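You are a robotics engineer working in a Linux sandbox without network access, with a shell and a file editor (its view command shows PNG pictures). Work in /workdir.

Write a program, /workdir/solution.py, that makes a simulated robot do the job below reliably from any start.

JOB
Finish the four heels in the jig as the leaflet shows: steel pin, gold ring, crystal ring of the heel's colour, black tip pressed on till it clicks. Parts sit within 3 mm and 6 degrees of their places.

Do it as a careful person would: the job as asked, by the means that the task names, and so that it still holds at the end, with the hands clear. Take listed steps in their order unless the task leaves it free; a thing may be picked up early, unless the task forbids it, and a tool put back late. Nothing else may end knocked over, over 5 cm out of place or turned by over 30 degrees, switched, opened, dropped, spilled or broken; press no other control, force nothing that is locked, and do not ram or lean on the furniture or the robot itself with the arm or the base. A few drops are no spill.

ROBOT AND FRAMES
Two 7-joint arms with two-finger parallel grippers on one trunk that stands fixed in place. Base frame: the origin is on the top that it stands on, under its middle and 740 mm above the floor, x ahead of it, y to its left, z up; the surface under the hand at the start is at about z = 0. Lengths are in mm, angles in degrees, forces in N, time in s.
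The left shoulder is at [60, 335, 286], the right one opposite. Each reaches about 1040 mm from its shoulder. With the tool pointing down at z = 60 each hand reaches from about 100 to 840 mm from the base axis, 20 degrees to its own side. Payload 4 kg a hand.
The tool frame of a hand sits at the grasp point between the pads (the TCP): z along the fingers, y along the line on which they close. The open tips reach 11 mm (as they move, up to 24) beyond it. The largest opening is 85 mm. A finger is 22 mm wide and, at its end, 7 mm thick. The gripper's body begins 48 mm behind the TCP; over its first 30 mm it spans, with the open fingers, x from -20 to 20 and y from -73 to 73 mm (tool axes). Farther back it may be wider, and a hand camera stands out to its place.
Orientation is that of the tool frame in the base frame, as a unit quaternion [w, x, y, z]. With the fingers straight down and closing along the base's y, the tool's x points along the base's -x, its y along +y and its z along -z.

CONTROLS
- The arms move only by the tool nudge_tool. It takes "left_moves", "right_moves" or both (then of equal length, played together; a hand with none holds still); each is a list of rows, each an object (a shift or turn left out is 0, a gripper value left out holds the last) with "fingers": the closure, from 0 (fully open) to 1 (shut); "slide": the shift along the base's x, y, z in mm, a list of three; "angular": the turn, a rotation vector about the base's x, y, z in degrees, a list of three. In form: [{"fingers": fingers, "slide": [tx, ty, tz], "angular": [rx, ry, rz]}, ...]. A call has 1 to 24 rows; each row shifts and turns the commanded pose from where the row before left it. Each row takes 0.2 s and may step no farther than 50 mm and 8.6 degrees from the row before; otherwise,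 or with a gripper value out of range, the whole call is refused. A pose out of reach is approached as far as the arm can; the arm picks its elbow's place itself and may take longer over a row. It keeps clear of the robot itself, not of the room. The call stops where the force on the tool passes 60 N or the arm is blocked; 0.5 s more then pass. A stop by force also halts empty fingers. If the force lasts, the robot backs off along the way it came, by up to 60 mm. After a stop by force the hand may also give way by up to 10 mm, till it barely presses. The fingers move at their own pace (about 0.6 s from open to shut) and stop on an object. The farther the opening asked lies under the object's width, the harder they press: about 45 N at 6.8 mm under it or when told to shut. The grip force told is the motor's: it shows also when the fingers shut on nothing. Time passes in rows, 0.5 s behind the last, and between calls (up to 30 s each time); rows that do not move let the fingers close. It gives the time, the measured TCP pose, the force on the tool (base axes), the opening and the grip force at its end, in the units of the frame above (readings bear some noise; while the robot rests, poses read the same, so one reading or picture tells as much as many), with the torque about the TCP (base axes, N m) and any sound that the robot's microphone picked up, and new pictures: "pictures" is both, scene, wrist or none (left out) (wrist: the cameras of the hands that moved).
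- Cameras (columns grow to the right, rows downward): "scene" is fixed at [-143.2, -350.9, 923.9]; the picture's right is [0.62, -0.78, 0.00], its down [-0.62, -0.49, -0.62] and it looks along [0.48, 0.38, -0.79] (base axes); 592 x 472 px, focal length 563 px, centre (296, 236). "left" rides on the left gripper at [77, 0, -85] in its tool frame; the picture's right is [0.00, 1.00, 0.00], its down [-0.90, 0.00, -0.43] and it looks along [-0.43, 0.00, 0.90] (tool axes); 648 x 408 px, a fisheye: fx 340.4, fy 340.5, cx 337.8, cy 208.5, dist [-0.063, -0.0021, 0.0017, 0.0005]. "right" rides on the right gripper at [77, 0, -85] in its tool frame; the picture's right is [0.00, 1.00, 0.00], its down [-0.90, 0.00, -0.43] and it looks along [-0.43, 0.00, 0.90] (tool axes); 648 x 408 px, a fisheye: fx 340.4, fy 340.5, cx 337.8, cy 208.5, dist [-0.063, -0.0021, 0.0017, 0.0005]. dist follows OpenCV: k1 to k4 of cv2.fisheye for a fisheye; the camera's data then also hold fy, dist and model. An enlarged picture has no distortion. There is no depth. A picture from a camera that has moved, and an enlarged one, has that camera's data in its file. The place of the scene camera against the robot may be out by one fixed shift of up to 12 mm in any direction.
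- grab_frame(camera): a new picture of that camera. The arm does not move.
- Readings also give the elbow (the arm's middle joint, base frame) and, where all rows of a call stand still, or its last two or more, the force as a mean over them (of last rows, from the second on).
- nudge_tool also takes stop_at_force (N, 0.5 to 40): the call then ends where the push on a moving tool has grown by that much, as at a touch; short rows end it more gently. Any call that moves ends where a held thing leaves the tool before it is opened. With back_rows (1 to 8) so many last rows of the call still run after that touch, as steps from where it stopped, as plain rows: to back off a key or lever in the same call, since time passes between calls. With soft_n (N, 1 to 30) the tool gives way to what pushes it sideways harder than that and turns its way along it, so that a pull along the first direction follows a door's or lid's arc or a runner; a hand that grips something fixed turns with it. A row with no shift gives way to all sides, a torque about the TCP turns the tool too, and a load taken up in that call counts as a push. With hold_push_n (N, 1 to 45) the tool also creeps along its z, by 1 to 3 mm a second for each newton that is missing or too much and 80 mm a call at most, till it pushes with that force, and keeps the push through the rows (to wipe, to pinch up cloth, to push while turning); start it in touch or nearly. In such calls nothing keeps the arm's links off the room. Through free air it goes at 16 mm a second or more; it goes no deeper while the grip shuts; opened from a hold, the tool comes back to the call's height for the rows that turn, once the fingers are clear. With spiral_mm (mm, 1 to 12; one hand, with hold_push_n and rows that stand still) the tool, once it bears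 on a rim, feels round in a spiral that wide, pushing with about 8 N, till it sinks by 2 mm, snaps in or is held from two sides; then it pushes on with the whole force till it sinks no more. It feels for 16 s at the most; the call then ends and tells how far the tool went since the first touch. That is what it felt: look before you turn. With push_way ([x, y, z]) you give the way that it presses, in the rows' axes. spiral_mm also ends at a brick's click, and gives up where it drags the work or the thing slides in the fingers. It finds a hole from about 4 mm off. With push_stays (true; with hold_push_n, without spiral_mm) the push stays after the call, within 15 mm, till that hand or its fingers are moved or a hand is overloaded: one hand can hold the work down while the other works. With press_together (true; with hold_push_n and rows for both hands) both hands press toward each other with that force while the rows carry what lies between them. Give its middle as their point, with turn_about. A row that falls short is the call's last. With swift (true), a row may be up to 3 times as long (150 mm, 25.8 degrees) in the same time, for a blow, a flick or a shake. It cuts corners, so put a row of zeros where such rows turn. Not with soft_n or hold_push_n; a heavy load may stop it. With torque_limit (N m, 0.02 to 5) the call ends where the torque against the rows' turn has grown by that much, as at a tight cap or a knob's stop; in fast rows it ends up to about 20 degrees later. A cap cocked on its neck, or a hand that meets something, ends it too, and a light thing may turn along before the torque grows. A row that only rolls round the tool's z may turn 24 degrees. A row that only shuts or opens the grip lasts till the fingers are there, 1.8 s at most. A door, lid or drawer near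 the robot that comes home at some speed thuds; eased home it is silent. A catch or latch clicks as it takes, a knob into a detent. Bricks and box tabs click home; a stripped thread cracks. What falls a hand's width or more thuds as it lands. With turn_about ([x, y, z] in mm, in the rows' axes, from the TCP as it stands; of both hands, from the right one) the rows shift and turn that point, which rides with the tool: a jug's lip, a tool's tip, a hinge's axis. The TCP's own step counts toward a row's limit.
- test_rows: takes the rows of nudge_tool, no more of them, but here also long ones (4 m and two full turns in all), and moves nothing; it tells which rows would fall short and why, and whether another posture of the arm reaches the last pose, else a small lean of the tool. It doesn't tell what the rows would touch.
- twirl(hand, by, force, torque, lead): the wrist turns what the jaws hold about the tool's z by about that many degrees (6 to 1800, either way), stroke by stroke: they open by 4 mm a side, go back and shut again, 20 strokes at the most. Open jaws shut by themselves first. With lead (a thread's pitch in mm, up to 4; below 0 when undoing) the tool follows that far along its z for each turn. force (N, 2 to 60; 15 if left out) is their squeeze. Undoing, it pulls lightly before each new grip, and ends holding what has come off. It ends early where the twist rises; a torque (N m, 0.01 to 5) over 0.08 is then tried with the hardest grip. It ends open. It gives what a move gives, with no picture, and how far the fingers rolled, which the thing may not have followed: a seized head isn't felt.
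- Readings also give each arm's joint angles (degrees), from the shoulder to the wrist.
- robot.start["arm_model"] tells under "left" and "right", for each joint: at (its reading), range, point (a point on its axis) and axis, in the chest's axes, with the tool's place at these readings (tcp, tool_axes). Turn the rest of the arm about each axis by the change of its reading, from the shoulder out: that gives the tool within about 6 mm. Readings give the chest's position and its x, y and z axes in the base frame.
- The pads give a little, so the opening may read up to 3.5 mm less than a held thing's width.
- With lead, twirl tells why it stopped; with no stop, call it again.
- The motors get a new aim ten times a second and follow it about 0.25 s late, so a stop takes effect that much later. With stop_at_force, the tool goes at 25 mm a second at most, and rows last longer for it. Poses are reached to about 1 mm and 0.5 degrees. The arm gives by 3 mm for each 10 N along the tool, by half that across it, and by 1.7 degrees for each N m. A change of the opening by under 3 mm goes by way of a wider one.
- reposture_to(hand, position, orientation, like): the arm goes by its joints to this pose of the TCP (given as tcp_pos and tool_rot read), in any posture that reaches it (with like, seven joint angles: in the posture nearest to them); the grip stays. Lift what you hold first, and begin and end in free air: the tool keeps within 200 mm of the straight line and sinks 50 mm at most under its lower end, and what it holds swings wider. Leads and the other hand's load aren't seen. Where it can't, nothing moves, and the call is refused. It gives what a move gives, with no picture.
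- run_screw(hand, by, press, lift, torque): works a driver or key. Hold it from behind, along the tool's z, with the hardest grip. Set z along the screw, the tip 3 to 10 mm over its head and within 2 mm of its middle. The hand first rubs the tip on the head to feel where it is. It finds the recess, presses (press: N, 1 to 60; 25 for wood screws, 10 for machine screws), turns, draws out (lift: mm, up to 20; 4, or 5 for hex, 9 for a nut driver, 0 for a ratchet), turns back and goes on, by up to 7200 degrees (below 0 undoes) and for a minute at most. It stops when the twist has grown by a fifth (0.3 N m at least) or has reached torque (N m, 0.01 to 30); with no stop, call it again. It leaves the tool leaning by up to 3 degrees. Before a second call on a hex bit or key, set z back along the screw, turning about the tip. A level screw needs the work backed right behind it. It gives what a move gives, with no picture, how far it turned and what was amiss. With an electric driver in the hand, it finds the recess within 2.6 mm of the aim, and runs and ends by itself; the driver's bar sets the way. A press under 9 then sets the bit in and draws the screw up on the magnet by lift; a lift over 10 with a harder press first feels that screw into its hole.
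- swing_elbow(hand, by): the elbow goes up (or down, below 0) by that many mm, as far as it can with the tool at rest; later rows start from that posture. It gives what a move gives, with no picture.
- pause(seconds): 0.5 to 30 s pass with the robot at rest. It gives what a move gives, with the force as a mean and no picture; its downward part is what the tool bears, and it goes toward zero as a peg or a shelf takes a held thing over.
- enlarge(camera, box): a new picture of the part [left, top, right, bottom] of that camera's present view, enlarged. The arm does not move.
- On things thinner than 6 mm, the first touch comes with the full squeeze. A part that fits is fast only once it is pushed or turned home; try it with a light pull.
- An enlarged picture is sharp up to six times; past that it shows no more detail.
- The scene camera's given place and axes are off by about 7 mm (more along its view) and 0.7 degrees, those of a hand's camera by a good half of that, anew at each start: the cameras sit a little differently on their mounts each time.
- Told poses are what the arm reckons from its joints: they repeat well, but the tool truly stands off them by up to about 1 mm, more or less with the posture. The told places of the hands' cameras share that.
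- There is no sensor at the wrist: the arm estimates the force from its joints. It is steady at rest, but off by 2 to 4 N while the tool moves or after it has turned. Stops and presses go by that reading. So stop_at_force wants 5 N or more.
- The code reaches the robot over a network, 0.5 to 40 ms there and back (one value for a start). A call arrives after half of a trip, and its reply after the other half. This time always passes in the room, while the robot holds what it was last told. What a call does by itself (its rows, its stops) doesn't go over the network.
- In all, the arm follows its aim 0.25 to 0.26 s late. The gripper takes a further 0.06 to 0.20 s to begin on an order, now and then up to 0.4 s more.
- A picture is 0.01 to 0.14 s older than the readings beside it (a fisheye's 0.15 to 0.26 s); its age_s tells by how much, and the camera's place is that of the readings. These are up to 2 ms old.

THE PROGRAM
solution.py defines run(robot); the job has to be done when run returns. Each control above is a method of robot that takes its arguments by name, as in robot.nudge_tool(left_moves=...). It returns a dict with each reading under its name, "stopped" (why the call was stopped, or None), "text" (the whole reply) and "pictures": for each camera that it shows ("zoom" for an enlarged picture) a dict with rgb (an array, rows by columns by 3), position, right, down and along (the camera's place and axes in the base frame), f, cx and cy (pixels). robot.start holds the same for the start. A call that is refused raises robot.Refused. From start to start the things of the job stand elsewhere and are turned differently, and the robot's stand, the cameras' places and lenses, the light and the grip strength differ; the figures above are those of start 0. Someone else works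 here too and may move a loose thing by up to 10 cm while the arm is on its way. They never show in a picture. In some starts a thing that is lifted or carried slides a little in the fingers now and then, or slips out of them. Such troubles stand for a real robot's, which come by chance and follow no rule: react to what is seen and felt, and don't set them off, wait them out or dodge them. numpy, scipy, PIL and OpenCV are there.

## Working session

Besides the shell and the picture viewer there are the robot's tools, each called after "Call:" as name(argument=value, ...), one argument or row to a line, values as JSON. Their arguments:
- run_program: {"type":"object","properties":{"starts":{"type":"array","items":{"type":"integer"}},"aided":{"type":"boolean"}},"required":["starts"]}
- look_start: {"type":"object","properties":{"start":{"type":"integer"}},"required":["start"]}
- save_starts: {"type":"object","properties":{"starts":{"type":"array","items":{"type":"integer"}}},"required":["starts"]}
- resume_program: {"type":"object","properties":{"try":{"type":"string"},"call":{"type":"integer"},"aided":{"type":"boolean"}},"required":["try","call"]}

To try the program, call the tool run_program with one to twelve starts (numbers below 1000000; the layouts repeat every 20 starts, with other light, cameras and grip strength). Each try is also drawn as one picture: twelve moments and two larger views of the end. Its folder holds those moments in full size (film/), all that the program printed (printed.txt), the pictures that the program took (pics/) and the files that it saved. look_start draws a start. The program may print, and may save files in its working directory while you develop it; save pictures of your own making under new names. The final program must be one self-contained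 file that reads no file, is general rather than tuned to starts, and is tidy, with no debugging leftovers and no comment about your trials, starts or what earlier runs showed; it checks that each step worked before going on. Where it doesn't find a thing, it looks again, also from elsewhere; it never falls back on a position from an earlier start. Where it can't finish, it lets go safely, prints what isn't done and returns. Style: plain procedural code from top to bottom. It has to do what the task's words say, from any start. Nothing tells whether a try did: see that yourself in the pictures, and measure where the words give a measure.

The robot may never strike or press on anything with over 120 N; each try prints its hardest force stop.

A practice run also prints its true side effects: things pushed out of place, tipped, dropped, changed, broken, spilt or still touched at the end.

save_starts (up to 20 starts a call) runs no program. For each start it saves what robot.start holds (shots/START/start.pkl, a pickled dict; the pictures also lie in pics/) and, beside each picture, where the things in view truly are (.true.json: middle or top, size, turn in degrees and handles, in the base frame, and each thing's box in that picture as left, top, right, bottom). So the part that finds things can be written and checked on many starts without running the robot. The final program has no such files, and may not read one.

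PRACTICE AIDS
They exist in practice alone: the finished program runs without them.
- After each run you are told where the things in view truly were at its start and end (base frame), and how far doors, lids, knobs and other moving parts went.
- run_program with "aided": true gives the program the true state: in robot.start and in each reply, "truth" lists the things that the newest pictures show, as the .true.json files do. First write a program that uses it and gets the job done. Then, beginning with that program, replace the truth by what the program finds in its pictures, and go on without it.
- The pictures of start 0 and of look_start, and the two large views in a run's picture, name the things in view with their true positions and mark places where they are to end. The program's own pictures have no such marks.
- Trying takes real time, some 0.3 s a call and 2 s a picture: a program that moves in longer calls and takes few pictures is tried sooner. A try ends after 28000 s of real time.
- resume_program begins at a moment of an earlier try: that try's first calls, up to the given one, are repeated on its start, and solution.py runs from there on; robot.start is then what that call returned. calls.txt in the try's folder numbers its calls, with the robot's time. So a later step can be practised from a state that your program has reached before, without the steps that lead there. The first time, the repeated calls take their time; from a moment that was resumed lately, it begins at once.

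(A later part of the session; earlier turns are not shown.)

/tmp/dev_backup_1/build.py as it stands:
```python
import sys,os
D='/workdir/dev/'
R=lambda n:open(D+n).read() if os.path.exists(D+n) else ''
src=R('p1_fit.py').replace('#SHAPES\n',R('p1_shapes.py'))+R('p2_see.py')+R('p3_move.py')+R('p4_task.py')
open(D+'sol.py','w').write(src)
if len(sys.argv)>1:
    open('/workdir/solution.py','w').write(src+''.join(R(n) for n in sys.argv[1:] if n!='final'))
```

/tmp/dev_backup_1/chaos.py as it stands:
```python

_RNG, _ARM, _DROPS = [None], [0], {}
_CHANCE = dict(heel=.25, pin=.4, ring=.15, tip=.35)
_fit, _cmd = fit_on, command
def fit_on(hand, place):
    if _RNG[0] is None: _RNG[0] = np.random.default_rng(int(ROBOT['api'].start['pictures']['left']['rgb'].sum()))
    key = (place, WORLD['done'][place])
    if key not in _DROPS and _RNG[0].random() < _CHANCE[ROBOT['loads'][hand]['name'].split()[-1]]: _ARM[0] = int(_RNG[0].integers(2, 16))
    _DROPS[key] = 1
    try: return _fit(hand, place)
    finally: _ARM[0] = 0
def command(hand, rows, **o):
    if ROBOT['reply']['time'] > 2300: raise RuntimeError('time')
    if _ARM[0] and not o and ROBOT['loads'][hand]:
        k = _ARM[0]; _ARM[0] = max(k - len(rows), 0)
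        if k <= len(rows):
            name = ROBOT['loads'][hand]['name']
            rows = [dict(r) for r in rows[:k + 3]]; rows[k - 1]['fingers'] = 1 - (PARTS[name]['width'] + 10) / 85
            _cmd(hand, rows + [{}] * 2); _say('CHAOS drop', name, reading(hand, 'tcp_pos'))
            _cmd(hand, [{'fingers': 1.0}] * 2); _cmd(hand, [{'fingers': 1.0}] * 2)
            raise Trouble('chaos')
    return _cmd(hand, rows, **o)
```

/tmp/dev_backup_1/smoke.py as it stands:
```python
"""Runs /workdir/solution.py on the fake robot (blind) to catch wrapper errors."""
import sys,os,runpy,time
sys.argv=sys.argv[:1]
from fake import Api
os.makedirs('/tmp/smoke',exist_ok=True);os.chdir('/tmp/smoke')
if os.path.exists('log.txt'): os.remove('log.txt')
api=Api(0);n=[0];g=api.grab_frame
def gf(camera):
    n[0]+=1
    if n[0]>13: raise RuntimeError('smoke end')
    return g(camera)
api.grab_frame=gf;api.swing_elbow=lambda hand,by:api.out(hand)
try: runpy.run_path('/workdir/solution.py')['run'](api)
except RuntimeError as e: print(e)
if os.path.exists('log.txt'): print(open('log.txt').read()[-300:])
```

```bash
cd /workdir/dev; cat p2_see.py
```

```text
# ---------------------------------------------------------------- what lies on the table

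WORLD = {}


def grey_of(views):
    """The colour that the grey mat has in one camera's pictures."""
    pixels = np.concatenate([view["rgb"][:260:2, 60:-60:2] for view in views])
    hsv = cv2.cvtColor(pixels / 255, cv2.COLOR_RGB2HSV)
    grey = np.median(pixels[(hsv[..., 1] <= max(0.2, np.percentile(hsv[..., 1], 15))) & (hsv[..., 2] > 0.15)], axis=0)
    return grey / grey.mean()


def colours(view):
    """Masks of the colours that matter, and the brightness."""
    if "colours" not in view:
        balanced = cv2.GaussianBlur(view["rgb"], (0, 0), 0.8) / (255 * view["grey"]).astype(np.float32)
        hue, strength, bright = cv2.split(cv2.cvtColor(balanced, cv2.COLOR_RGB2HSV))
        usual = np.percentile(bright[::4, ::4], 60)
        tinted = strength * bright > 0.05
        view["colours"] = {
            "pink": ((hue > 318) | (hue < 3)) & (strength > 0.17) & tinted,
            "purple": (hue > 250) & (hue < 300) & (strength > 0.25) & tinted,
            "gold": (hue > 32) & (hue < 65) & (strength > np.interp(hue, [38, 48], [0.48, 0.25])) & tinted,
            "wood": (hue > 26) & (hue < 42) & (strength > 0.38) & tinted,
            "cloth": (hue > 160) & (hue < 200) & (strength > 0.35) & tinted,
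            "grey": (strength < 0.17) & (bright > 0.5 * usual),
            "black": (bright < 0.6 * usual) & ~(tinted & (strength > 0.3)),
            "steel": np.ones(hue.shape, bool),
            "any": np.ones(hue.shape, bool),
            "bright": bright}
    return view["colours"]


def top_maps(views, z, names, cell=3.0):
    """Colour masks laid out on the height z, each cell from the nearest view; also the cells' places."""
    x, y = np.meshgrid(np.arange(-60, 810, cell), np.arange(-690, 1200, cell))
    points = np.dstack([x, y, np.full(x.shape, z)])
    nearest = np.full(x.shape, 520.0)
    maps = {name: np.zeros(x.shape, np.float32) for name in names}
    for view in views:
        away = length(points[..., :2] - view["camera"][:2, 3])
        seen = cv2.resize(in_sight(view, points[2::5, 2::5]).astype(np.float32), x.shape[::-1]) > 0.99
        better = seen & (away < nearest)
        nearest[better] = away[better]
        pixels = project(view, points)
        for name in names:
            maps[name][better] = sample(colours(view)[name].astype(np.float32), pixels)[better]
    return maps, points


def disc(size):
    size = 2 * int(size / 2) + 1
    return cv2.getStructuringElement(cv2.MORPH_ELLIPSE, (size, size))


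def patches(mask, points, closing, opening):
    """Rectangles around the patches of a top map, largest first: (pose with x along it, half sizes)."""
    mask = cv2.morphologyEx((mask > 0.5).astype(np.uint8), cv2.MORPH_CLOSE, disc(closing))
    mask = cv2.morphologyEx(mask, cv2.MORPH_OPEN, disc(opening))
    contours, _ = cv2.findContours(mask, cv2.RETR_EXTERNAL, cv2.CHAIN_APPROX_NONE)
    found = []
    for contour in sorted(contours, key=cv2.contourArea, reverse=True):
        border = points[contour[:, 0, 1], contour[:, 0, 0], :2].astype(np.float32)
        (x, y), size, turn = cv2.minAreaRect(border)
        turn = (turn + (90 if size[1] > size[0] else 0)) % 180 - 180
        found.append((frame((x, y, 0), UP * turn), np.array([max(size), min(size)]) / 2 + 1.5))
    return found


def spot_furniture(views):
    """Note the mat, the leaflet behind it and the cloth beside it."""
    maps, points = top_maps(views, MAT_TOP, ("grey", "cloth", "any"))
    mats = [(pose, half) for pose, half in patches(maps["grey"], points, 1, 7)
            if half[0] > 300 and 120 < half[1] < 260 and 200 < pose[0, 3] < 600]
    if not mats:
        return
    mat, half = WORLD["mat"] = mats[0]
    along, behind, _ = np.moveaxis(apply(inverse(mat), points), -1, 0)
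    paper = (maps["grey"] + 1 - maps["any"]) * (abs(behind - half[1] - 32) < 14) * (abs(along) < half[0] + 60)
    sheets = [sheet for sheet in patches(paper, points, 5, 5) if sheet[1][0] > 100]
    middle, span = (apply(inverse(mat), sheets[0][0][:3, 3])[0], sheets[0][1][0]) if sheets else (0, half[0])
    leaflet = mat @ frame((middle, half[1] + 18, 0), (-18, 0, 0)) @ frame((0, 0, 150))
    WORLD["leaflet"] = leaflet, max(span, 420 - span) + 8
    WORLD["cloths"] = [cloth for cloth in patches(maps["cloth"], points, 9, 9) if cloth[1][1] > 25]


def spot_jig(views):
    """The jig's rough pose, from its row of labels on a black plate, or None."""
    maps, points = top_maps(views, MAT_TOP + 12, ("pink", "purple", "black"))
    label = maps["pink"] + maps["purple"]
    x, y = np.meshgrid(np.arange(-54, 55) * 3.0, np.arange(-54, 55) * 3.0)
    best, pose = 0.0, None
    for turn in range(0, 360, 3):
        u, v, _ = np.moveaxis(apply(frame(turn=-UP * turn), np.dstack([x, y, 0 * x])), -1, 0)
        beside = np.min([abs(u - pocket) for pocket in POCKETS], axis=0)
        labels = (beside < 20) & (abs(v - LABEL_Y) < 5.5)
        plate = (abs(u) < 150) & (abs(v) < 45) & ~labels & ~((beside < 26) & (abs(v - 4) < 26))
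        shares = [cv2.matchTemplate(image, (mask / mask.sum()).astype(np.float32), cv2.TM_CCORR)
                  for image, mask in ((label, labels), (maps["black"], plate))]
        _, score, _, (column, row) = cv2.minMaxLoc(shares[0] * shares[1])
        if score > best:
            best, pose = score, frame(points[row + 54, column + 54], UP * turn)
    return pose if best > 0.25 else None


def spot_block(views):
    """The pose of the wooden block that holds the pins, or None."""
    maps, points = top_maps(views, MAT_TOP + 16, ("wood",))
    blocks = [pose for pose, half in patches(maps["wood"], points, 5, 9) if 68 < half[0] < 98 and half[1] < 38]
    return shifted(blocks[0], UP * MAT_TOP) if blocks else None


def floor_under(points):
    """The height of the table, or of what lies on it, at these points."""
    height = np.where(over(WORLD["mat"][0], WORLD["mat"][1] - 2, points), MAT_TOP, 0.0)
    for key, half, top in (("jig", (148, 43), MAT_TOP + 12), ("block", (78, 21), MAT_TOP + 22)):
        if key in WORLD:
            height = np.where(over(WORLD[key], half, points), top, height)
    return height


def over(pose, half, points):
    """Which points lie over a rectangle."""
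    return (abs(apply(inverse(pose), points)[..., :2]) < half).all(-1)


def paint(mask, view, points):
    """Mark the convex region of the picture that the points span."""
    if (apply(inverse(view["camera"]), points)[:, 2] > 10).all():
        cv2.fillConvexPoly(mask, cv2.convexHull(np.round(project(view, points)).astype(np.int32)), 1)


def explained(view):
    """A mask of what is no loose part: the leaflet, the labels and the heels in the jig."""
    mask = np.zeros(view["rgb"].shape[:2], np.uint8)
    leaflet, span = WORLD["leaflet"]
    for x in np.linspace(-span, span, 9)[:-1]:
        paint(mask, view, apply(leaflet, [(x + i * span / 4, 0, z) for i in (0, 1) for z in (-142, -50, 50, 170)]))
    for place, x in enumerate(POCKETS):
        paint(mask, view, apply(WORLD["jig"], rectangle(x, LABEL_Y, 23, 8.5, 0)))
        if WORLD["done"][place]:
            for low, high in (((27, 0), (27, 9)), ((27, 9), (13, 36)), ((13, 36), (13, stack_height(place) + 2))):
                paint(mask, view, apply(seat_of(place), np.vstack([circle(*low, 12), circle(*high, 12)])))
    return mask > 0


def blobs(view, mask, z):
    """The patches of a mask, laid out on the height z: middle, length, breadth and area."""
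    contours, _ = cv2.findContours(mask.astype(np.uint8), cv2.RETR_EXTERNAL, cv2.CHAIN_APPROX_NONE)
    found = []
    for contour in contours:
        if len(contour) > 10:
            border = on_level(view, contour[:, 0], z)[:, :2].astype(np.float32)
            (x, y), size, _ = cv2.minAreaRect(border)
            found.append((np.array([x, y, z]), max(size), min(size), cv2.contourArea(border)))
    return found


def gleams(view, at, reach, cell):
    """Where streaks of the size of a lying pin show around a point: (score, middle, direction), best first."""
    half, ways, scores = int((reach + 37) / cell), np.arange(0, 180, 6 * cell), []
    x, y = np.meshgrid(*[np.arange(-half, half + 1) * cell] * 2)
    points = at + np.dstack([x, y, 0 * x])
    grey = cv2.GaussianBlur(view["rgb"].mean(-1), (0, 0), 0.4 + 0.2 * pixels_per_mm(view, at))
    level = np.log(sample(grey, project(view, points)) + 25)
    for way in ways:
        turn = cv2.getRotationMatrix2D((half, half), float(way), 1)
        across, along = np.abs(np.gradient(cv2.warpAffine(level, turn, x.shape), cell))
        streaks = np.clip(12 * (across - 2 * along), 0, 1)
        body, end, side = (cv2.blur(streaks, (int(long / cell) + 1, int(broad / cell) + 1))
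                           for long, broad in ((44, 6), (8, 14), (44, 2)))
        ends = np.maximum(*[np.roll(end, int(away / cell), 1) for away in (-31, 31)])
        sides = np.add(*[np.roll(side, int(away / cell), 0) for away in (-6, 6)])
        scores.append(cv2.warpAffine(body - 1.6 * ends - 0.25 * sides, cv2.invertAffineTransform(turn), x.shape))
    best, way = np.max(scores, axis=0) * (np.hypot(x, y) < reach), ways[np.argmax(scores, axis=0)]
    peaks = (best > 0.2) & (best == cv2.dilate(best, np.ones((31, 31))))
    return sorted(zip(best[peaks], points[peaks], way[peaks]), key=lambda gleam: -gleam[0])


def well_seen(view, point):
    """Whether the point and its surroundings show, and not at too flat an angle."""
    steep = angle(view["camera"][:3, 3] - point, UP) < 48
    return steep and in_sight(view, point + circle(14, 0, 6)).all()


def edge_strength(view):
    level = np.log(cv2.GaussianBlur(view["rgb"], (0, 0), 0.9) + 25)
    return length(np.concatenate(np.gradient(level, axis=(0, 1)), axis=-1))


def novelties(view, free):
    """Where small things show that an earlier picture from the same place did not have."""
    if "before" not in view:
        return []
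    before = dict(view["before"], camera=view["before"]["tool"] @ inverse(view["tool"]) @ view["camera"])
    points = on_level(view, np.dstack(np.indices(free.shape)[::-1]), MAT_TOP)
    old = sample(cv2.dilate(edge_strength(before), disc(5)), project(before, points))
    mask = (edge_strength(view) > 1.4 * old + 0.03) & free
    mask = cv2.morphologyEx(mask.astype(np.uint8), cv2.MORPH_CLOSE, disc(9))
    spots = [at for at, long, _, area in blobs(view, mask, 14) if 16 < long < 70 and area > 50]
    return [on_level(view, project(view, at), floor_under(at) + 5) for at in spots if well_seen(before, at)]


def is_trim(middle, way):
    """Whether a streak belongs to a pocket's rim, the line round the mat or the print on the cloth."""
    mat, half = WORLD["mat"]
    inset = (half - abs(apply(inverse(mat), middle + np.outer((-15, 15), heading(way)))[:, :2])).min(-1)
    pockets = [(seat_of(place) @ frame((0, -2, 0)), (27, 27)) for place in range(4)]
    on_line = np.ptp(inset) < 3.5 and abs(inset.mean() - 7.5) < 4.5
    return on_line or any(over(*patch, middle) for patch in pockets + WORLD["cloths"])


def spot_in_view(view):
    """What may be loose parts in one picture: (name, middle, how likely)."""
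    masks, free = colours(view), ~explained(view)
    scale = view["f"] / view["camera"][2, 3]
    found = []
    for colour in ("pink", "purple"):
        mask = cv2.morphologyEx((masks[colour] & free).astype(np.uint8), cv2.MORPH_OPEN, disc(3))
        for at, long, broad, area in blobs(view, mask, 30):
            if 600 < area < 4500 and long < 125:
                found.append((colour + " heel", at, 1.0))
        for at, long, broad, area in blobs(view, mask, 14):
            if 60 < area < 520 and long < 34:
                found.append((colour + " crystal ring", at, 1.0 if area > 130 else 0.4))
    for at, long, broad, area in blobs(view, masks["gold"] & free, 13):
        if 40 < area < 560 and 12 < long < 34:
            on_block = "block" in WORLD and over(WORLD["block"], (88, 30), at)
            found.append(("gold ring", at, 0.1 if on_block else 1.0 if area > 110 else 0.4))
    around = cv2.morphologyEx(masks["bright"], cv2.MORPH_CLOSE, disc(30 * scale))
    for darker, weight in ((0.68, 1.0), (0.85, 0.15)):
        mask = masks["black"] & free & (masks["bright"] < darker * around)
        mask = cv2.morphologyEx(mask.astype(np.uint8), cv2.MORPH_OPEN, disc(7 * scale))
        for at, long, broad, area in blobs(view, mask, 14):
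            if 130 < area < 620 and long < 36 and broad > 9:
                found.append(("black tip", at, weight * (0.1 if over(WORLD["jig"], (150, 45), at) else 1)))
    for at in novelties(view, free):
        alike = {name for name, other, _ in found if length((other - at)[:2]) < PARTS[name]["radius"] + 6}
        found += [(name, at, 0.65 if name in alike else 0.15) for name in SMALL_PARTS]
        found.append(("steel pin", at, 0.3 if alike else 0.75))
    streaky = [(WORLD[key], size) for key, size in (("jig", (156, 51)), ("block", (96, 36))) if key in WORLD]
    for score, at, way in gleams(view, np.append(view["camera"][:2, 3], 12), 330, 1):
        if sample(free * 1.0, project(view, [at]))[0] and not is_trim(at, way):
            doubt = 0.3 if any(over(*patch, at) for patch in streaky) else 1
            found.append(("steel pin", at, np.interp(score, (0.2, 0.4), (0.03, 0.3)) * doubt))
    mat, half = WORLD["mat"]
    return [(name, at, weight) for name, at, weight in found
            if well_seen(view, at) and at[0] > 0 and over(mat, half + (115, 195), at)]


def spot_parts(views):
    """Bring the list of loose parts up to date for all that these views show."""
    groups = []
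    for number, view in enumerate(views):
        for name, at, weight in spot_in_view(view):
            sighting = (number, at, weight, unit(view["camera"][:3, 3] - at)[2] ** 8)
            same = [group for other, group in groups
                    if other == name and length((group[0][1] - at)[:2]) < PARTS[name]["radius"] + 9]
            if same:
                same[0].append(sighting)
            else:
                groups.append((name, [sighting]))
    fresh = []
    for name, group in groups:
        at = np.average([s[1] for s in group], axis=0, weights=[s[2] * s[3] for s in group])
        votes = [max([s[2] for s in group if s[0] == number], default=0) for number in range(len(views))]
        chances = sum(vote > 0 or well_seen(view, at) for vote, view in zip(votes, views))
        fresh.append({"name": name, "at": at, "likely": sum(votes) / (chances + 0.2)})
    kept = [old for old in WORLD["loose"] if not any(well_seen(view, old["at"]) for view in views)
            and not any(new["name"] == old["name"] and length(new["at"] - old["at"]) < 25 for new in fresh)]
    WORLD["loose"] = kept + fresh
    if all(name != "steel pin" for name, _ in WORLD["tried"]):
        # Before any pin has been touched, what looks like a loose one is hardly worth a visit.
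        WORLD["tried"] += [(new["name"], new["at"]) for new in fresh
                           if new["name"] == "steel pin" and new["likely"] > 0.15]


def loose_parts():
    """What lies about, and the pins that still stand in the block."""
    return WORLD["loose"] + [{"name": "steel pin", "at": apply(WORLD["block"], (slot, 0, 30)), "likely": 1.0,
                              "slot": slot} for slot in WORLD["slots"] if "block" in WORLD]


def seat_of(place):
    """The pose of the heel in a pocket."""
    return WORLD["jig"] @ WORLD["seats"][place]


def part_for(place, step):
    return STEPS[step].format(WORLD["labels"][place])


def stack_height(place):
    parts = [PARTS[part_for(place, step)] for step in range(WORLD["done"][place])]
    return max([part["rest"] + part["height"] for part in parts], default=0)
```

```bash
cd /workdir/dev; python3 build.py devwrap.py; python3 smoke.py; (python3 fake.py 2 5 9 > /tmp/f1.txt 2>&1 &  python3 fake.py 14 18 3 > /tmp/f2.txt 2>&1; wait); tail -n 12 /tmp/f1.txt /tmp/f2.txt | cut -c1-200
```

```text
            ~~~~~~~~~~~~~~~^^^^^
  File "/workdir/dev/smoke.py", line 10, in gf
    if n[0]>13: raise RuntimeError('smoke end')
                ^^^^^^^^^^^^^^^^^^^^^^^^^^^^^^^
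RuntimeError: smoke end

n.py", line 1805, in call
    try: out = getattr(s.r, n)(**k)
               ~~~~~~~~~~~~~~~^^^^^
  File "/workdir/dev/smoke.py", line 10, in gf
    if n[0]>13: raise RuntimeError('smoke end')
                ^^^^^^^^^^^^^^^^^^^^^^^^^^^^^^^
RuntimeError: smoke end

  64.9 c49 END [0, 0, 0, 0] cpu 5

==> /tmp/f1.txt <==
2 [4, 4, 4, 3] sim 539 cpu 36 faults 0 l10 l-20 l20 l10 l20 l20 l20 l20 l20 l20 r20 r20 r30 r20 r20 []
5 [4, 4, 4, 3] sim 533 cpu 28 faults 0 l-30 l-30 l-30 l-20 r20 r20 r30 r45 r20 r20 r30 l20 r30 r20 r30 []
9 [4, 4, 4, 3] sim 579 cpu 36 faults 0 l20 l10 l20 l-60 l20 l20 l20 l20 r20 r20 r20 l20 l20 r20 r20 []

==> /tmp/f2.txt <==
14 [4, 4, 4, 3] sim 567 cpu 34 faults 0 l-30 l-10 l20 l-60 r20 r20 r20 r20 r20 r20 r20 r20 r20 r20 r20 []
18 [4, 4, 4, 3] sim 569 cpu 32 faults 0 l20 l-20 l-30 l-60 l20 r20 r20 r20 r20 r-0 r10 r20 r20 r20 r-20 []
3 [4, 4, 4, 3] sim 527 cpu 32 faults 0 l-0 l20 l-10 l20 l20 l20 l20 l20 l-10 l20 l-20 l20 l20 l10 l20 []
```

```bash
cd /workdir/dev; cat devwrap.py; echo ------; cat ev.py; echo -----; cat L.sh; echo ----; cat chaos.py; ls ../runs | tail -5
```

```text
# ================================================================ dev only
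import pickle as _pk, copy as _cp, time as _tm, traceback as _tb
np.set_printoptions(precision=1, suppress=True, linewidth=200)
_LOG, _N, _LAST = [], [0], dict(s=0)
def _say(*a):
    with open('log.txt', 'a') as f: _print('%6.1f c%d' % (ROBOT['reply']['time'], _N[0]), *a, file=f)
def _strip(x):
    if isinstance(x, dict):
        if 'edges' in x: return 'shape'
        return {k: _strip(v) for k, v in x.items() if k not in ('rgb', 'colours')}
    if isinstance(x, (list, tuple)): return type(x)(_strip(v) for v in x)
    return _cp.deepcopy(x)
def _ps(p):
    if p is None: return None
    if np.shape(p) == (4, 4): return '%s t%.1f y%.0f' % (p[:3, 3], angle(p[:3, 2], UP), np.degrees(np.arctan2(p[1, 0], p[0, 0])))
    return np.round(p, 2)
class _Api:
    def __init__(s, r): s.r = r; s.start = r.start; s.Refused = r.Refused; s.pics = 0
    def __getattr__(s, n):
        def call(**k):
            _N[0] += 1
            try: out = getattr(s.r, n)(**k)
            except s.Refused as e: _say('TROUBLE refused', n, e); raise
            if n in ('enlarge', 'grab_frame'):
                for p in out['pictures'].values(): p['pic'] = s.pics; p['truth'] = out.get('truth')
                s.pics += 1
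            if out.get('heard') or (out.get('stopped') and 'stop_at_force' not in k) : _say('  *', n, out.get('heard'), str(out.get('stopped'))[:90])
            if n in ('swing_elbow', 'reposture_to'): _say('  *', n, k['hand'], reading(k['hand'], 'joint angles').astype(int), np.array(out[k['hand'] + '_joint angles']).astype(int), '%.1fs' % (out['time'] - ROBOT['reply']['time']))
            return out
        return call
def _wrap(name, post=None, keep=False):
    f = globals()[name]
    def g(*a, **k):
        rec = dict(fn=name, args=_strip(a), world=_strip(WORLD), t=ROBOT['reply']['time'], call=_N[0]) if keep else None
        if keep: _LOG.append(rec)
        try: out = f(*a, **k)
        except Trouble as e:
            if not getattr(e, 'said', 0): _say('TROUBLE in', name, e); e.said = 1
            raise
        if keep: rec['out'] = _strip(out)
        if post: post(out, *a, **k)
        return out
    globals()[name] = g
def _vo(out, hand, picture): out.update(pic=picture.get('pic'), truth=picture.get('truth'), hand=hand)
_wrap('view_of', _vo)
_wrap('refine', lambda o, *a, **k: _LAST.update(r=round(o[1], 2)))
_wrap('best_fit', lambda o, *a, **k: _LAST.update(s=round(o[1], 2)))
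_wrap('calibrate', lambda o, h: _say('cal', h, round(ROBOT['calibrated'][h], 2), (ROBOT['mounts'][h] - NOMINAL_MOUNT)[:3, 3], turn_between(NOMINAL_MOUNT, ROBOT['mounts'][h])))
_wrap('note_jig', lambda o, v: _say('jig', _ps(WORLD['jig']), WORLD['labels']), True)
_wrap('spot_parts', lambda o, v: _say('parts', ' '.join('%s:%d' % (n[:3] + n[-4:], sum(t['name'] == n and t['likely'] > .45 for t in WORLD['loose'])) for n in list(PARTS)[:7])), True)
_wrap('with_flat_side_right', lambda o, p, v: o is p or _say('FLAT', _ps(o)), True)
_insp = inspect
def inspect(t, p): _say('== choose', t['name'], t['at'], round(t['likely'], 2)); return _insp(t, p)
_wrap('inspect')
_wrap('gleams', lambda o, v, a, r, c: c < 1 and _say('gleam', [(round(float(s), 2), p[:2].round().tolist(), int(w)) for s, p, w in o[:1]]))
_wrap('with_bore_at_foot', lambda o, n, p, v: (o[2, 2] < .9) and _say('bore', _ps(o), round(facing(o, v), 2), 'pic', v['pic']), True)
_wrap('plan_grip', lambda o, n, p, pl, a: _say('plan', o['hand'], _ps(o['grip']), 'lean %.0f' % np.degrees(np.arctan2(o['grip'][:3, 0] @ o['pose'][:3, 2], -o['grip'][:3, 2] @ o['pose'][:3, 2])), 'strain %.2f cost %.1f open %.0f' % (strain(o['hand'], o['grip']), o['cost'], o['opening']), o['direct'], o['name'][:5] * (o['name'] != n)), True)
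_wrap('measure_loose', lambda o, t, v: _say('loose', _ps(o), _LAST['s'], 'pic', v[-1]['pic']), True)
_wrap('measure_again', lambda o, *a: _say('again', o, _LAST['r']), True)
_wrap('measure_load', lambda o, l, v: _say('load', (o - l['pose'])[:3, 3], turn_between(l['pose'], o), _LAST['r'], 'pic', v['pic']), True)
_wrap('measure_pocket', lambda o, p, v: _say('pocket', p, _ps(o), _LAST['s'], 'pic', v[-1]['pic']), True)
_wrap('colour_share', lambda o, *a: _LAST.update(c=round(o, 2)))
_wrap('measure_stack', lambda o, p, c, v: (o is not None or c <= WORLD['done'][p]) and _say('stack', p, c, _ps(o), _LAST['s'], _LAST['r'], _LAST['c'], 'pic', v[-1]['pic']), True)
_wrap('set_fingers', lambda o, h, w: w == 0 and _say('grasp', reading(h, 'grip_width'), reading(h, 'grasp_force')))
_wrap('travel', lambda o, h, g: _LOG.append(dict(fn='q', hand=h, q=reading(h, 'joint angles'), t=ROBOT['reply']['time'])))
_wrap('arrived', lambda o, h, g: o or _say('SHORT', h, (g - tool_pose(h))[:3, 3], turn_between(tool_pose(h), g), reading(h, 'joint angles'), 'strain %.2f' % strain(h, g)))
_wrap('measure_pin_head', lambda o, *a: _say('head', o, _LAST['r']), True)
_wrap('push_home', lambda o, h, e, a: _say('push left %.1f' % o, 'off', (tool_pose(h) - e)[:2, 3], 'F', reading(h, 'wrist_force'), 'w', reading(h, 'grip_width'), ROBOT['clicked']))
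_wrap('set_aside', lambda o, h: _say('set aside', WORLD['loose'][-1]['at']))
for _n in ('clear_route', 'easiest', 'command', 'slide', 'pick_up', 'fit_on', 'look_at_place', 'survey'): _wrap(_n)
_wrap('fit_on', lambda o, h, p: _say('DONE', p, WORLD['done']))
import builtins as _b; _print = _b.print
def print(*a): _say('PRINT', *a) if str(a[0]).startswith('Heel') else _print(*a)
_run = run
def run(robot):
    try: _run(_Api(robot))
    except Exception: print(_tb.format_exc()[-200:]); _say(_tb.format_exc())
    finally:
        _say('END', WORLD['done'], 'cpu %.0f' % _tm.process_time()); _pk.dump(_LOG, open('rec.pkl', 'wb'))
------
import sys,re,glob
for f in sorted(glob.glob('/workdir/runs/%s/log.txt'%sys.argv[1])):
    out=[];last=None
    for l in open(f):
        m=re.match(r' *([\d.]+) c(\d+) (.*)',l)
        if not m: continue
        t,c,x=m.groups();t=t.split('.')[0];s=None
        if x.startswith('CHAOS'): s='\n  %s DROP %s'%(t,x.split('[')[0][11:])
        elif x.startswith('PRINT'):
            y=x.split(': ',1)[1]
            if 'slipped' in y and last and 'DROP' in last: last='';continue
            s=('\n  %s REAL '%t if 'slipped' in y else '%s:'%t)+re.sub(r'\b(the|is|where it was expected|out of the fingers|its|into)\b ?','',y)[:34].strip(' .')+';'
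        elif x.startswith('DONE'): s='+'+str(sum(eval(x[7:])))
        elif x.startswith('set aside'): s='%s:aside'%t
        elif x.startswith('END'): s='\n  %s %s'%(t,x)
        elif x.startswith('SHORT') and not (last and 'SHORT' in last): s='SHORT'
        elif 'snap' in x: s='snap'
        if s: out.append(s);last=s
    txt=' '.join(out);txt=re.sub(r'(\+\d+ )+(\+\d+)',r'\2',txt)
    print(f.split('/')[-2],txt[:int(sys.argv[2]) if len(sys.argv)>2 else 1500])
-----
awk -v a=$2 -v b=$3 '$1>=a && $1<=b' /workdir/runs/$1/log.txt | grep -vE "swing_elbow|reposture_to (l|r)| cal | jig | parts |PRINT|${4:-zzz}" | sed 's/  */ /g; s/TROUBLE in/T/' | cut -c1-120 | uniq
----

_RNG, _ARM, _DROPS, _ENDS = [None], [0], {}, [0]
_CHANCE = dict(heel=.2, pin=.35, ring=.1, tip=.4)
_fit, _cmd, _ways = fit_on, command, ways_to_hold
def fit_on(hand, place):
    if _RNG[0] is None: _RNG[0] = np.random.default_rng(7 + int(ROBOT['api'].start['pictures']['left']['rgb'].sum()))
    key, rng, kind = (place, WORLD['done'][place]), _RNG[0], ROBOT['loads'][hand]['name'].split()[-1]
    if key not in _DROPS and rng.random() < _CHANCE[kind]:
        _DROPS[key] = 1; _ENDS[0] = rng.random() < .5
        if kind == 'tip' and rng.random() < .3:
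            mat, half = WORLD['mat']; lx = apply(inverse(mat), WORLD['leaflet'][0][:3, 3])[0] + rng.uniform(0, 150)
            p = apply(mat, (lx, half[1] + rng.uniform(0, 12), 55))
            travel(hand, easiest(hand, [tool_at(p, t, l) @ frame(-20 * UP) for t in range(0, 360, 30) for l in (-50, -30, 60)])); _ARM[0] = 1; _say('CHAOS gutter')
            command(hand, [{}] * 2)
        _ARM[0] = int(rng.integers(2, 16))
    _DROPS[key] = 1
    try: return _fit(hand, place)
    finally: _ARM[0] = 0
def ways_to_hold(name, pose):
    w = _ways(name, pose)
    return w[-1:] if _ENDS[0] and w[-1][0] != name else w
_grasp = grasp
def grasp(plan, *a):
    if 'lying' in plan['name']: _ENDS[0] = 0
    return _grasp(plan, *a)
def command(hand, rows, **o):
    if ROBOT['reply']['time'] > 2500: raise RuntimeError('time')
    if _ARM[0] and not o and ROBOT['loads'][hand]:
        k = _ARM[0]; _ARM[0] = max(k - len(rows), 0)
        if k <= len(rows):
            name = ROBOT['loads'][hand]['name']
            rows = [dict(r) for r in rows[:k + 3]]; rows[k - 1]['fingers'] = 1 - (PARTS[name]['width'] + 10) / 85
            _cmd(hand, rows + [{}] * 2); _say('CHAOS drop', name, reading(hand, 'tcp_pos'))
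            _cmd(hand, [{'fingers': 1.0}] * 2); _cmd(hand, [{'fingers': 1.0}] * 2)
            raise Trouble('chaos')
    return _cmd(hand, rows, **o)
019_start13
019_start15
019_start18
019_start2
019_start8
```

Call:
run_program(
  starts=[21,38,22,23,29,34],
)

```text
start 21: the program ran to its end; ended at 1312 s after 843 calls; force stops 0; side effects: none; picture: runs/020_start21/film.png
truly, at the start (base frame, mm): heel jig middle [545.0, 386.0, 19.0], turned -166.0 degrees; pink heel middle [184.0, 424.0, 33.0], turned 6.0 degrees; steel heel pin middle [480.0, 255.0, 39.0], turned -90.0 degrees; gold ring middle [422.0, 220.0, 13.0], turned -127.0 degrees; pink crystal ring middle [483.0, 52.0, 13.0], turned -113.0 degrees; pink heel middle [342.0, 627.0, 42.0], turned -157.0 degrees; steel heel pin middle [480.0, 215.0, 39.0], turned -90.0 degrees; gold ring middle [328.0, 536.0, 13.0], turned -22.0 degrees; pink crystal ring middle [291.0, 345.0, 13.0], turned 138.0 degrees; purple heel middle [533.0, 743.0, 42.0], turned 90.0 degrees; steel heel pin middle [480.0, 175.0, 39.0], turned -90.0 degrees; gold ring middle [196.0, 347.0, 9.0], turned 88.0 degrees; purple crystal ring middle [225.0, 291.0, 13.0], turned -173.0 degrees; purple heel middle [268.0, 525.0, 42.0], turned -70.0 degrees; steel heel pin middle [480.0, 135.0, 39.0], turned -90.0 degrees; gold ring middle [320.0, 60.0, 13.0], turned 144.0 degrees
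truly, at the end (base frame, mm): heel jig middle [545.0, 386.0, 19.0], turned -166.0 degrees; pink heel middle [651.0, 409.0, 53.0], turned -166.0 degrees; gold ring middle [582.0, 389.0, 90.0], turned -128.0 degrees; pink crystal ring middle [652.0, 407.0, 98.0], turned -78.0 degrees; pink heel middle [582.0, 391.0, 53.0], turned -166.0 degrees; gold ring middle [652.0, 407.0, 90.0], turned -33.0 degrees; pink crystal ring middle [582.0, 389.0, 98.0], turned 137.0 degrees; purple heel middle [441.0, 356.0, 54.0], turned -166.0 degrees; gold ring middle [513.0, 372.0, 90.0], turned 133.0 degrees; purple crystal ring middle [442.0, 354.0, 98.0], turned 137.0 degrees; purple heel middle [512.0, 373.0, 54.0], turned -166.0 degrees; gold ring middle [442.0, 354.0, 90.0], turned -24.0 degrees; purple crystal ring middle [512.0, 372.0, 98.0], turned 60.0 degrees; black heel tip middle [582.0, 389.0, 108.0], turned 165.0 degrees; black heel tip middle [652.0, 407.0, 108.0], turned 113.0 degrees; black heel tip middle [512.0, 371.0, 108.0], turned -157.0 degrees

start 38: the program ran to its end; ended at 1195 s after 767 calls; force stops 0; side effects: none; picture: runs/020_start38/film.png
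truly, at the start (base frame, mm): heel jig middle [187.0, 207.0, 18.0], turned -174.0 degrees; pink heel middle [469.0, 549.0, 42.0], turned -105.0 degrees; steel heel pin middle [480.0, -45.0, 39.0], turned -90.0 degrees; gold ring middle [556.0, 228.0, 13.0], turned 131.0 degrees; pink crystal ring middle [402.0, 161.0, 13.0], turned 162.0 degrees; pink heel middle [393.0, 471.0, 42.0], turned 129.0 degrees; steel heel pin middle [480.0, -85.0, 39.0], turned -90.0 degrees; gold ring middle [431.0, -176.0, 13.0], turned 67.0 degrees; pink crystal ring middle [295.0, 5.0, 13.0], turned -168.0 degrees; purple heel middle [518.0, 483.0, 42.0], turned -39.0 degrees; steel heel pin middle [480.0, -125.0, 39.0], turned -90.0 degrees; gold ring middle [352.0, -267.0, 13.0], turned 144.0 degrees; purple crystal ring middle [123.0, -93.0, 4.0], turned 56.0 degrees; purple heel middle [188.0, 337.0, 37.0], turned -101.0 degrees; steel heel pin middle [480.0, -165.0, 39.0], turned -90.0 degrees; gold ring middle [550.0, 58.0, 13.0], turned -130.0 degrees
truly, at the end (base frame, mm): heel jig middle [187.0, 207.0, 18.0], turned -174.0 degrees; pink heel middle [221.0, 207.0, 54.0], turned -174.0 degrees; steel heel pin middle [291.0, 213.0, 89.0], turned -137.0 degrees; gold ring middle [291.0, 213.0, 95.0], turned 131.0 degrees; pink crystal ring middle [218.0, 205.0, 99.0], turned 160.0 degrees; pink heel middle [292.0, 215.0, 58.0], turned -174.0 degrees; pink crystal ring middle [290.0, 213.0, 103.0], turned -168.0 degrees; purple heel middle [78.0, 192.0, 47.0], turned -174.0 degrees; steel heel pin middle [148.0, 198.0, 82.0], turned -145.0 degrees; gold ring middle [147.0, 197.0, 87.0], turned -121.0 degrees; purple crystal ring middle [76.0, 191.0, 91.0], turned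 -73.0 degrees; purple heel middle [149.0, 200.0, 51.0], turned -174.0 degrees; steel heel pin middle [77.0, 190.0, 78.0], turned -20.0 degrees; gold ring middle [77.0, 190.0, 83.0], turned -6.0 degrees; purple crystal ring middle [147.0, 198.0, 95.0], turned -41.0 degrees; black heel tip middle [290.0, 213.0, 113.0], turned 20.0 degrees

start 22: the program ran to its end; ended at 1156 s after 753 calls; force stops 0; side effects: none; picture: runs/020_start22/film.png
truly, at the start (base frame, mm): heel jig middle [445.0, 270.0, 19.0], turned -90.0 degrees; pink heel middle [237.0, 520.0, 42.0], turned 141.0 degrees; steel heel pin middle [480.0, 55.0, 39.0], turned -90.0 degrees; gold ring middle [549.0, -92.0, 13.0], turned -37.0 degrees; pink crystal ring middle [71.0, 90.0, 4.0], turned 24.0 degrees; pink heel middle [268.0, 384.0, 42.0], turned -151.0 degrees; steel heel pin middle [480.0, 15.0, 39.0], turned -90.0 degrees; gold ring middle [536.0, -4.0, 13.0], turned -56.0 degrees; pink crystal ring middle [115.0, -16.0, 4.0], turned 7.0 degrees; purple heel middle [312.0, 555.0, 42.0], turned 69.0 degrees; steel heel pin middle [480.0, -25.0, 39.0], turned -90.0 degrees; gold ring middle [291.0, 229.0, 13.0], turned 129.0 degrees; purple crystal ring middle [341.0, 203.0, 13.0], turned 89.0 degrees; purple heel middle [551.0, 334.0, 42.0], turned -1.0 degrees; steel heel pin middle [480.0, -65.0, 39.0], turned -90.0 degrees; gold ring middle [423.0, -127.0, 13.0], turned 125.0 degrees
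truly, at the end (base frame, mm): heel jig middle [445.0, 270.0, 19.0], turned -90.0 degrees; pink heel middle [449.0, 307.0, 54.0], turned -91.0 degrees; gold ring middle [450.0, 307.0, 90.0], turned -77.0 degrees; pink crystal ring middle [451.0, 307.0, 98.0], turned -96.0 degrees; pink heel middle [449.0, 378.0, 54.0], turned -90.0 degrees; gold ring middle [451.0, 162.0, 90.0], turned -26.0 degrees; pink crystal ring middle [451.0, 378.0, 98.0], turned 70.0 degrees; purple heel middle [450.0, 162.0, 54.0], turned -90.0 degrees; gold ring middle [451.0, 378.0, 90.0], turned 129.0 degrees; purple crystal ring middle [452.0, 162.0, 98.0], turned 89.0 degrees; purple heel middle [450.0, 234.0, 54.0], turned -90.0 degrees; gold ring middle [452.0, 234.0, 90.0], turned 125.0 degrees; purple crystal ring middle [451.0, 234.0, 98.0], turned -59.0 degrees; black heel tip middle [451.0, 307.0, 108.0], turned -133.0 degrees; black heel tip middle [451.0, 378.0, 108.0], turned 45.0 degrees; black heel tip middle [452.0, 234.0, 108.0], turned 57.0 degrees

start 23: the program ran to its end; ended at 1140 s after 736 calls; force stops 0; side effects: none; picture: runs/020_start23/film.png
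truly, at the start (base frame, mm): heel jig middle [481.0, 506.0, 19.0], turned 103.0 degrees; pink heel middle [209.0, 675.0, 42.0], turned -105.0 degrees; steel heel pin middle [480.0, 255.0, 39.0], turned -90.0 degrees; gold ring middle [284.0, 185.0, 13.0], turned 129.0 degrees; pink crystal ring middle [535.0, 224.0, 13.0], turned -85.0 degrees; pink heel middle [405.0, 808.0, 42.0], turned 35.0 degrees; steel heel pin middle [480.0, 215.0, 39.0], turned -90.0 degrees; gold ring middle [569.0, 306.0, 13.0], turned -71.0 degrees; pink crystal ring middle [367.0, 461.0, 13.0], turned 52.0 degrees; purple heel middle [262.0, 540.0, 42.0], turned -156.0 degrees; steel heel pin middle [480.0, 175.0, 39.0], turned -90.0 degrees; gold ring middle [247.0, 429.0, 13.0], turned 56.0 degrees; purple crystal ring middle [397.0, 234.0, 13.0], turned -84.0 degrees; purple heel middle [503.0, 842.0, 42.0], turned -114.0 degrees; steel heel pin middle [480.0, 135.0, 39.0], turned -90.0 degrees; gold ring middle [371.0, 148.0, 13.0], turned 47.0 degrees
truly, at the end (base frame, mm): heel jig middle [481.0, 506.0, 19.0], turned 103.0 degrees; pink heel middle [502.0, 400.0, 54.0], turned 103.0 degrees; gold ring middle [451.0, 610.0, 90.0], turned 129.0 degrees; pink crystal ring middle [500.0, 400.0, 98.0], turned -74.0 degrees; pink heel middle [485.0, 470.0, 54.0], turned 104.0 degrees; gold ring middle [483.0, 470.0, 90.0], turned -60.0 degrees; pink crystal ring middle [482.0, 470.0, 98.0], turned 53.0 degrees; purple heel middle [468.0, 540.0, 54.0], turned 104.0 degrees; gold ring middle [500.0, 400.0, 90.0], turned 54.0 degrees; purple crystal ring middle [466.0, 540.0, 98.0], turned -74.0 degrees; purple heel middle [452.0, 611.0, 54.0], turned 103.0 degrees; gold ring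 middle [467.0, 540.0, 90.0], turned 78.0 degrees; purple crystal ring middle [450.0, 610.0, 98.0], turned 89.0 degrees; black heel tip middle [500.0, 399.0, 108.0], turned 140.0 degrees; black heel tip middle [466.0, 540.0, 108.0], turned -120.0 degrees; black heel tip middle [450.0, 610.0, 108.0], turned 12.0 degrees

start 29: the program ran to its end; ended at 1038 s after 683 calls; force stops 0; side effects: none; picture: runs/020_start29/film.png
truly, at the start (base frame, mm): heel jig middle [444.0, 243.0, 19.0], turned 91.0 degrees; pink heel middle [526.0, 298.0, 42.0], turned -101.0 degrees; steel heel pin middle [480.0, 55.0, 39.0], turned -90.0 degrees; gold ring middle [261.0, 299.0, 13.0], turned -119.0 degrees; pink crystal ring middle [239.0, -164.0, 13.0], turned -141.0 degrees; pink heel middle [349.0, 550.0, 42.0], turned 11.0 degrees; steel heel pin middle [480.0, 15.0, 39.0], turned -90.0 degrees; gold ring middle [373.0, -151.0, 13.0], turned -2.0 degrees; pink crystal ring middle [368.0, 220.0, 13.0], turned -128.0 degrees; purple heel middle [518.0, 613.0, 42.0], turned 6.0 degrees; steel heel pin middle [480.0, -25.0, 39.0], turned -90.0 degrees; gold ring middle [232.0, 93.0, 13.0], turned -37.0 degrees; purple crystal ring middle [326.0, 170.0, 13.0], turned 98.0 degrees; purple heel middle [181.0, 411.0, 36.0], turned -47.0 degrees; steel heel pin middle [480.0, -65.0, 39.0], turned -90.0 degrees; gold ring middle [219.0, -95.0, 13.0], turned 45.0 degrees
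truly, at the end (base frame, mm): heel jig middle [444.0, 243.0, 19.0], turned 91.0 degrees; pink heel middle [441.0, 135.0, 54.0], turned 91.0 degrees; gold ring middle [439.0, 207.0, 90.0], turned -119.0 degrees; pink crystal ring middle [439.0, 135.0, 98.0], turned -100.0 degrees; pink heel middle [440.0, 208.0, 54.0], turned 92.0 degrees; gold ring middle [439.0, 278.0, 90.0], turned -26.0 degrees; pink crystal ring middle [438.0, 208.0, 98.0], turned -127.0 degrees; purple heel middle [439.0, 351.0, 54.0], turned 90.0 degrees; gold ring middle [437.0, 352.0, 90.0], turned -96.0 degrees; purple crystal ring middle [439.0, 279.0, 98.0], turned 128.0 degrees; purple heel middle [440.0, 279.0, 54.0], turned 91.0 degrees; steel heel pin middle [437.0, 352.0, 85.0], turned -88.0 degrees; gold ring middle [439.0, 135.0, 90.0], turned 46.0 degrees; purple crystal ring middle [437.0, 352.0, 98.0], turned 77.0 degrees; black heel tip middle [438.0, 208.0, 108.0], turned 99.0 degrees; black heel tip middle [437.0, 351.0, 108.0], turned -9.0 degrees

start 34: the program ran to its end; ended at 1278 s after 786 calls; force stops 0; side effects: none; picture: runs/020_start34/film.png
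truly, at the start (base frame, mm): heel jig middle [335.0, 237.0, 19.0], turned 6.0 degrees; pink heel middle [430.0, 346.0, 42.0], turned 171.0 degrees; steel heel pin middle [480.0, -45.0, 39.0], turned -90.0 degrees; gold ring middle [232.0, 87.0, 13.0], turned -113.0 degrees; pink crystal ring middle [456.0, 36.0, 13.0], turned 110.0 degrees; pink heel middle [314.0, 473.0, 42.0], turned -34.0 degrees; steel heel pin middle [480.0, -85.0, 39.0], turned -90.0 degrees; gold ring middle [410.0, -247.0, 13.0], turned -102.0 degrees; pink crystal ring middle [556.0, -48.0, 13.0], turned 65.0 degrees; purple heel middle [442.0, 127.0, 42.0], turned 156.0 degrees; steel heel pin middle [480.0, -125.0, 39.0], turned -90.0 degrees; gold ring middle [230.0, 18.0, 13.0], turned 165.0 degrees; purple crystal ring middle [511.0, 56.0, 13.0], turned -32.0 degrees; purple heel middle [182.0, 369.0, 37.0], turned -84.0 degrees; steel heel pin middle [480.0, -165.0, 39.0], turned -90.0 degrees; gold ring middle [446.0, -225.0, 13.0], turned -169.0 degrees
truly, at the end (base frame, mm): heel jig middle [335.0, 237.0, 19.0], turned 6.0 degrees; pink heel middle [228.0, 230.0, 54.0], turned 8.0 degrees; gold ring middle [441.0, 256.0, 90.0], turned -152.0 degrees; pink crystal ring middle [299.0, 240.0, 98.0], turned 126.0 degrees; pink heel middle [299.0, 238.0, 54.0], turned 6.0 degrees; steel heel pin middle [299.0, 241.0, 85.0], turned -92.0 degrees; gold ring middle [228.0, 232.0, 90.0], turned -110.0 degrees; pink crystal ring middle [228.0, 232.0, 98.0], turned 68.0 degrees; purple heel middle [441.0, 253.0, 54.0], turned 6.0 degrees; steel heel pin middle [371.0, 247.0, 85.0], turned -46.0 degrees; gold ring middle [371.0, 248.0, 90.0], turned 146.0 degrees; purple crystal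 ring middle [371.0, 248.0, 98.0], turned -33.0 degrees; purple heel middle [371.0, 245.0, 54.0], turned 7.0 degrees; steel heel pin middle [441.0, 255.0, 85.0], turned -90.0 degrees; gold ring middle [299.0, 240.0, 90.0], turned -167.0 degrees; purple crystal ring middle [441.0, 255.0, 98.0], turned 44.0 degrees
```

```bash
cd /workdir/dev; python3 ev.py '020_*'
```

```text
020_start21 +10 
  553 REAL gold ring slipped; +11 770:gold ring does not go place; 784:aside +12 
  928 REAL pink crystal ring slipped; +16 snap +17 snap +18 snap +19 snap +20 
  1311 END [5, 5, 5, 5] cpu 133
020_start22 +14 SHORT +16 snap +17 
  860 REAL black tip slipped; snap +18 snap SHORT +19 
  1042 REAL black tip slipped; snap +20 
  1155 END [5, 5, 5, 5] cpu 120
020_start23 +1 152:no pink heel shows; +15 809:a finger met something beside purp; 923:aside +16 snap +17 snap +18 snap +19 snap +20 
  1140 END [5, 5, 5, 5] cpu 123
020_start29 +16 snap +17 snap +18 snap +19 snap SHORT +20 
  1038 END [5, 5, 5, 5] cpu 98
020_start34 101:no pink heel shows; +5 SHORT +6 
  522 REAL steel pin slipped; +7 SHORT +12 SHORT +16 snap +17 snap +18 snap +19 snap +20 
  1277 END [5, 5, 5, 5] cpu 141
020_start38 +8 SHORT +10 
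  591 REAL gold ring slipped; 
  671 REAL gold ring slipped; +13 SHORT +16 snap SHORT +17 snap +18 snap +19 snap +20 
  1194 END [5, 5, 5, 5] cpu 125
```

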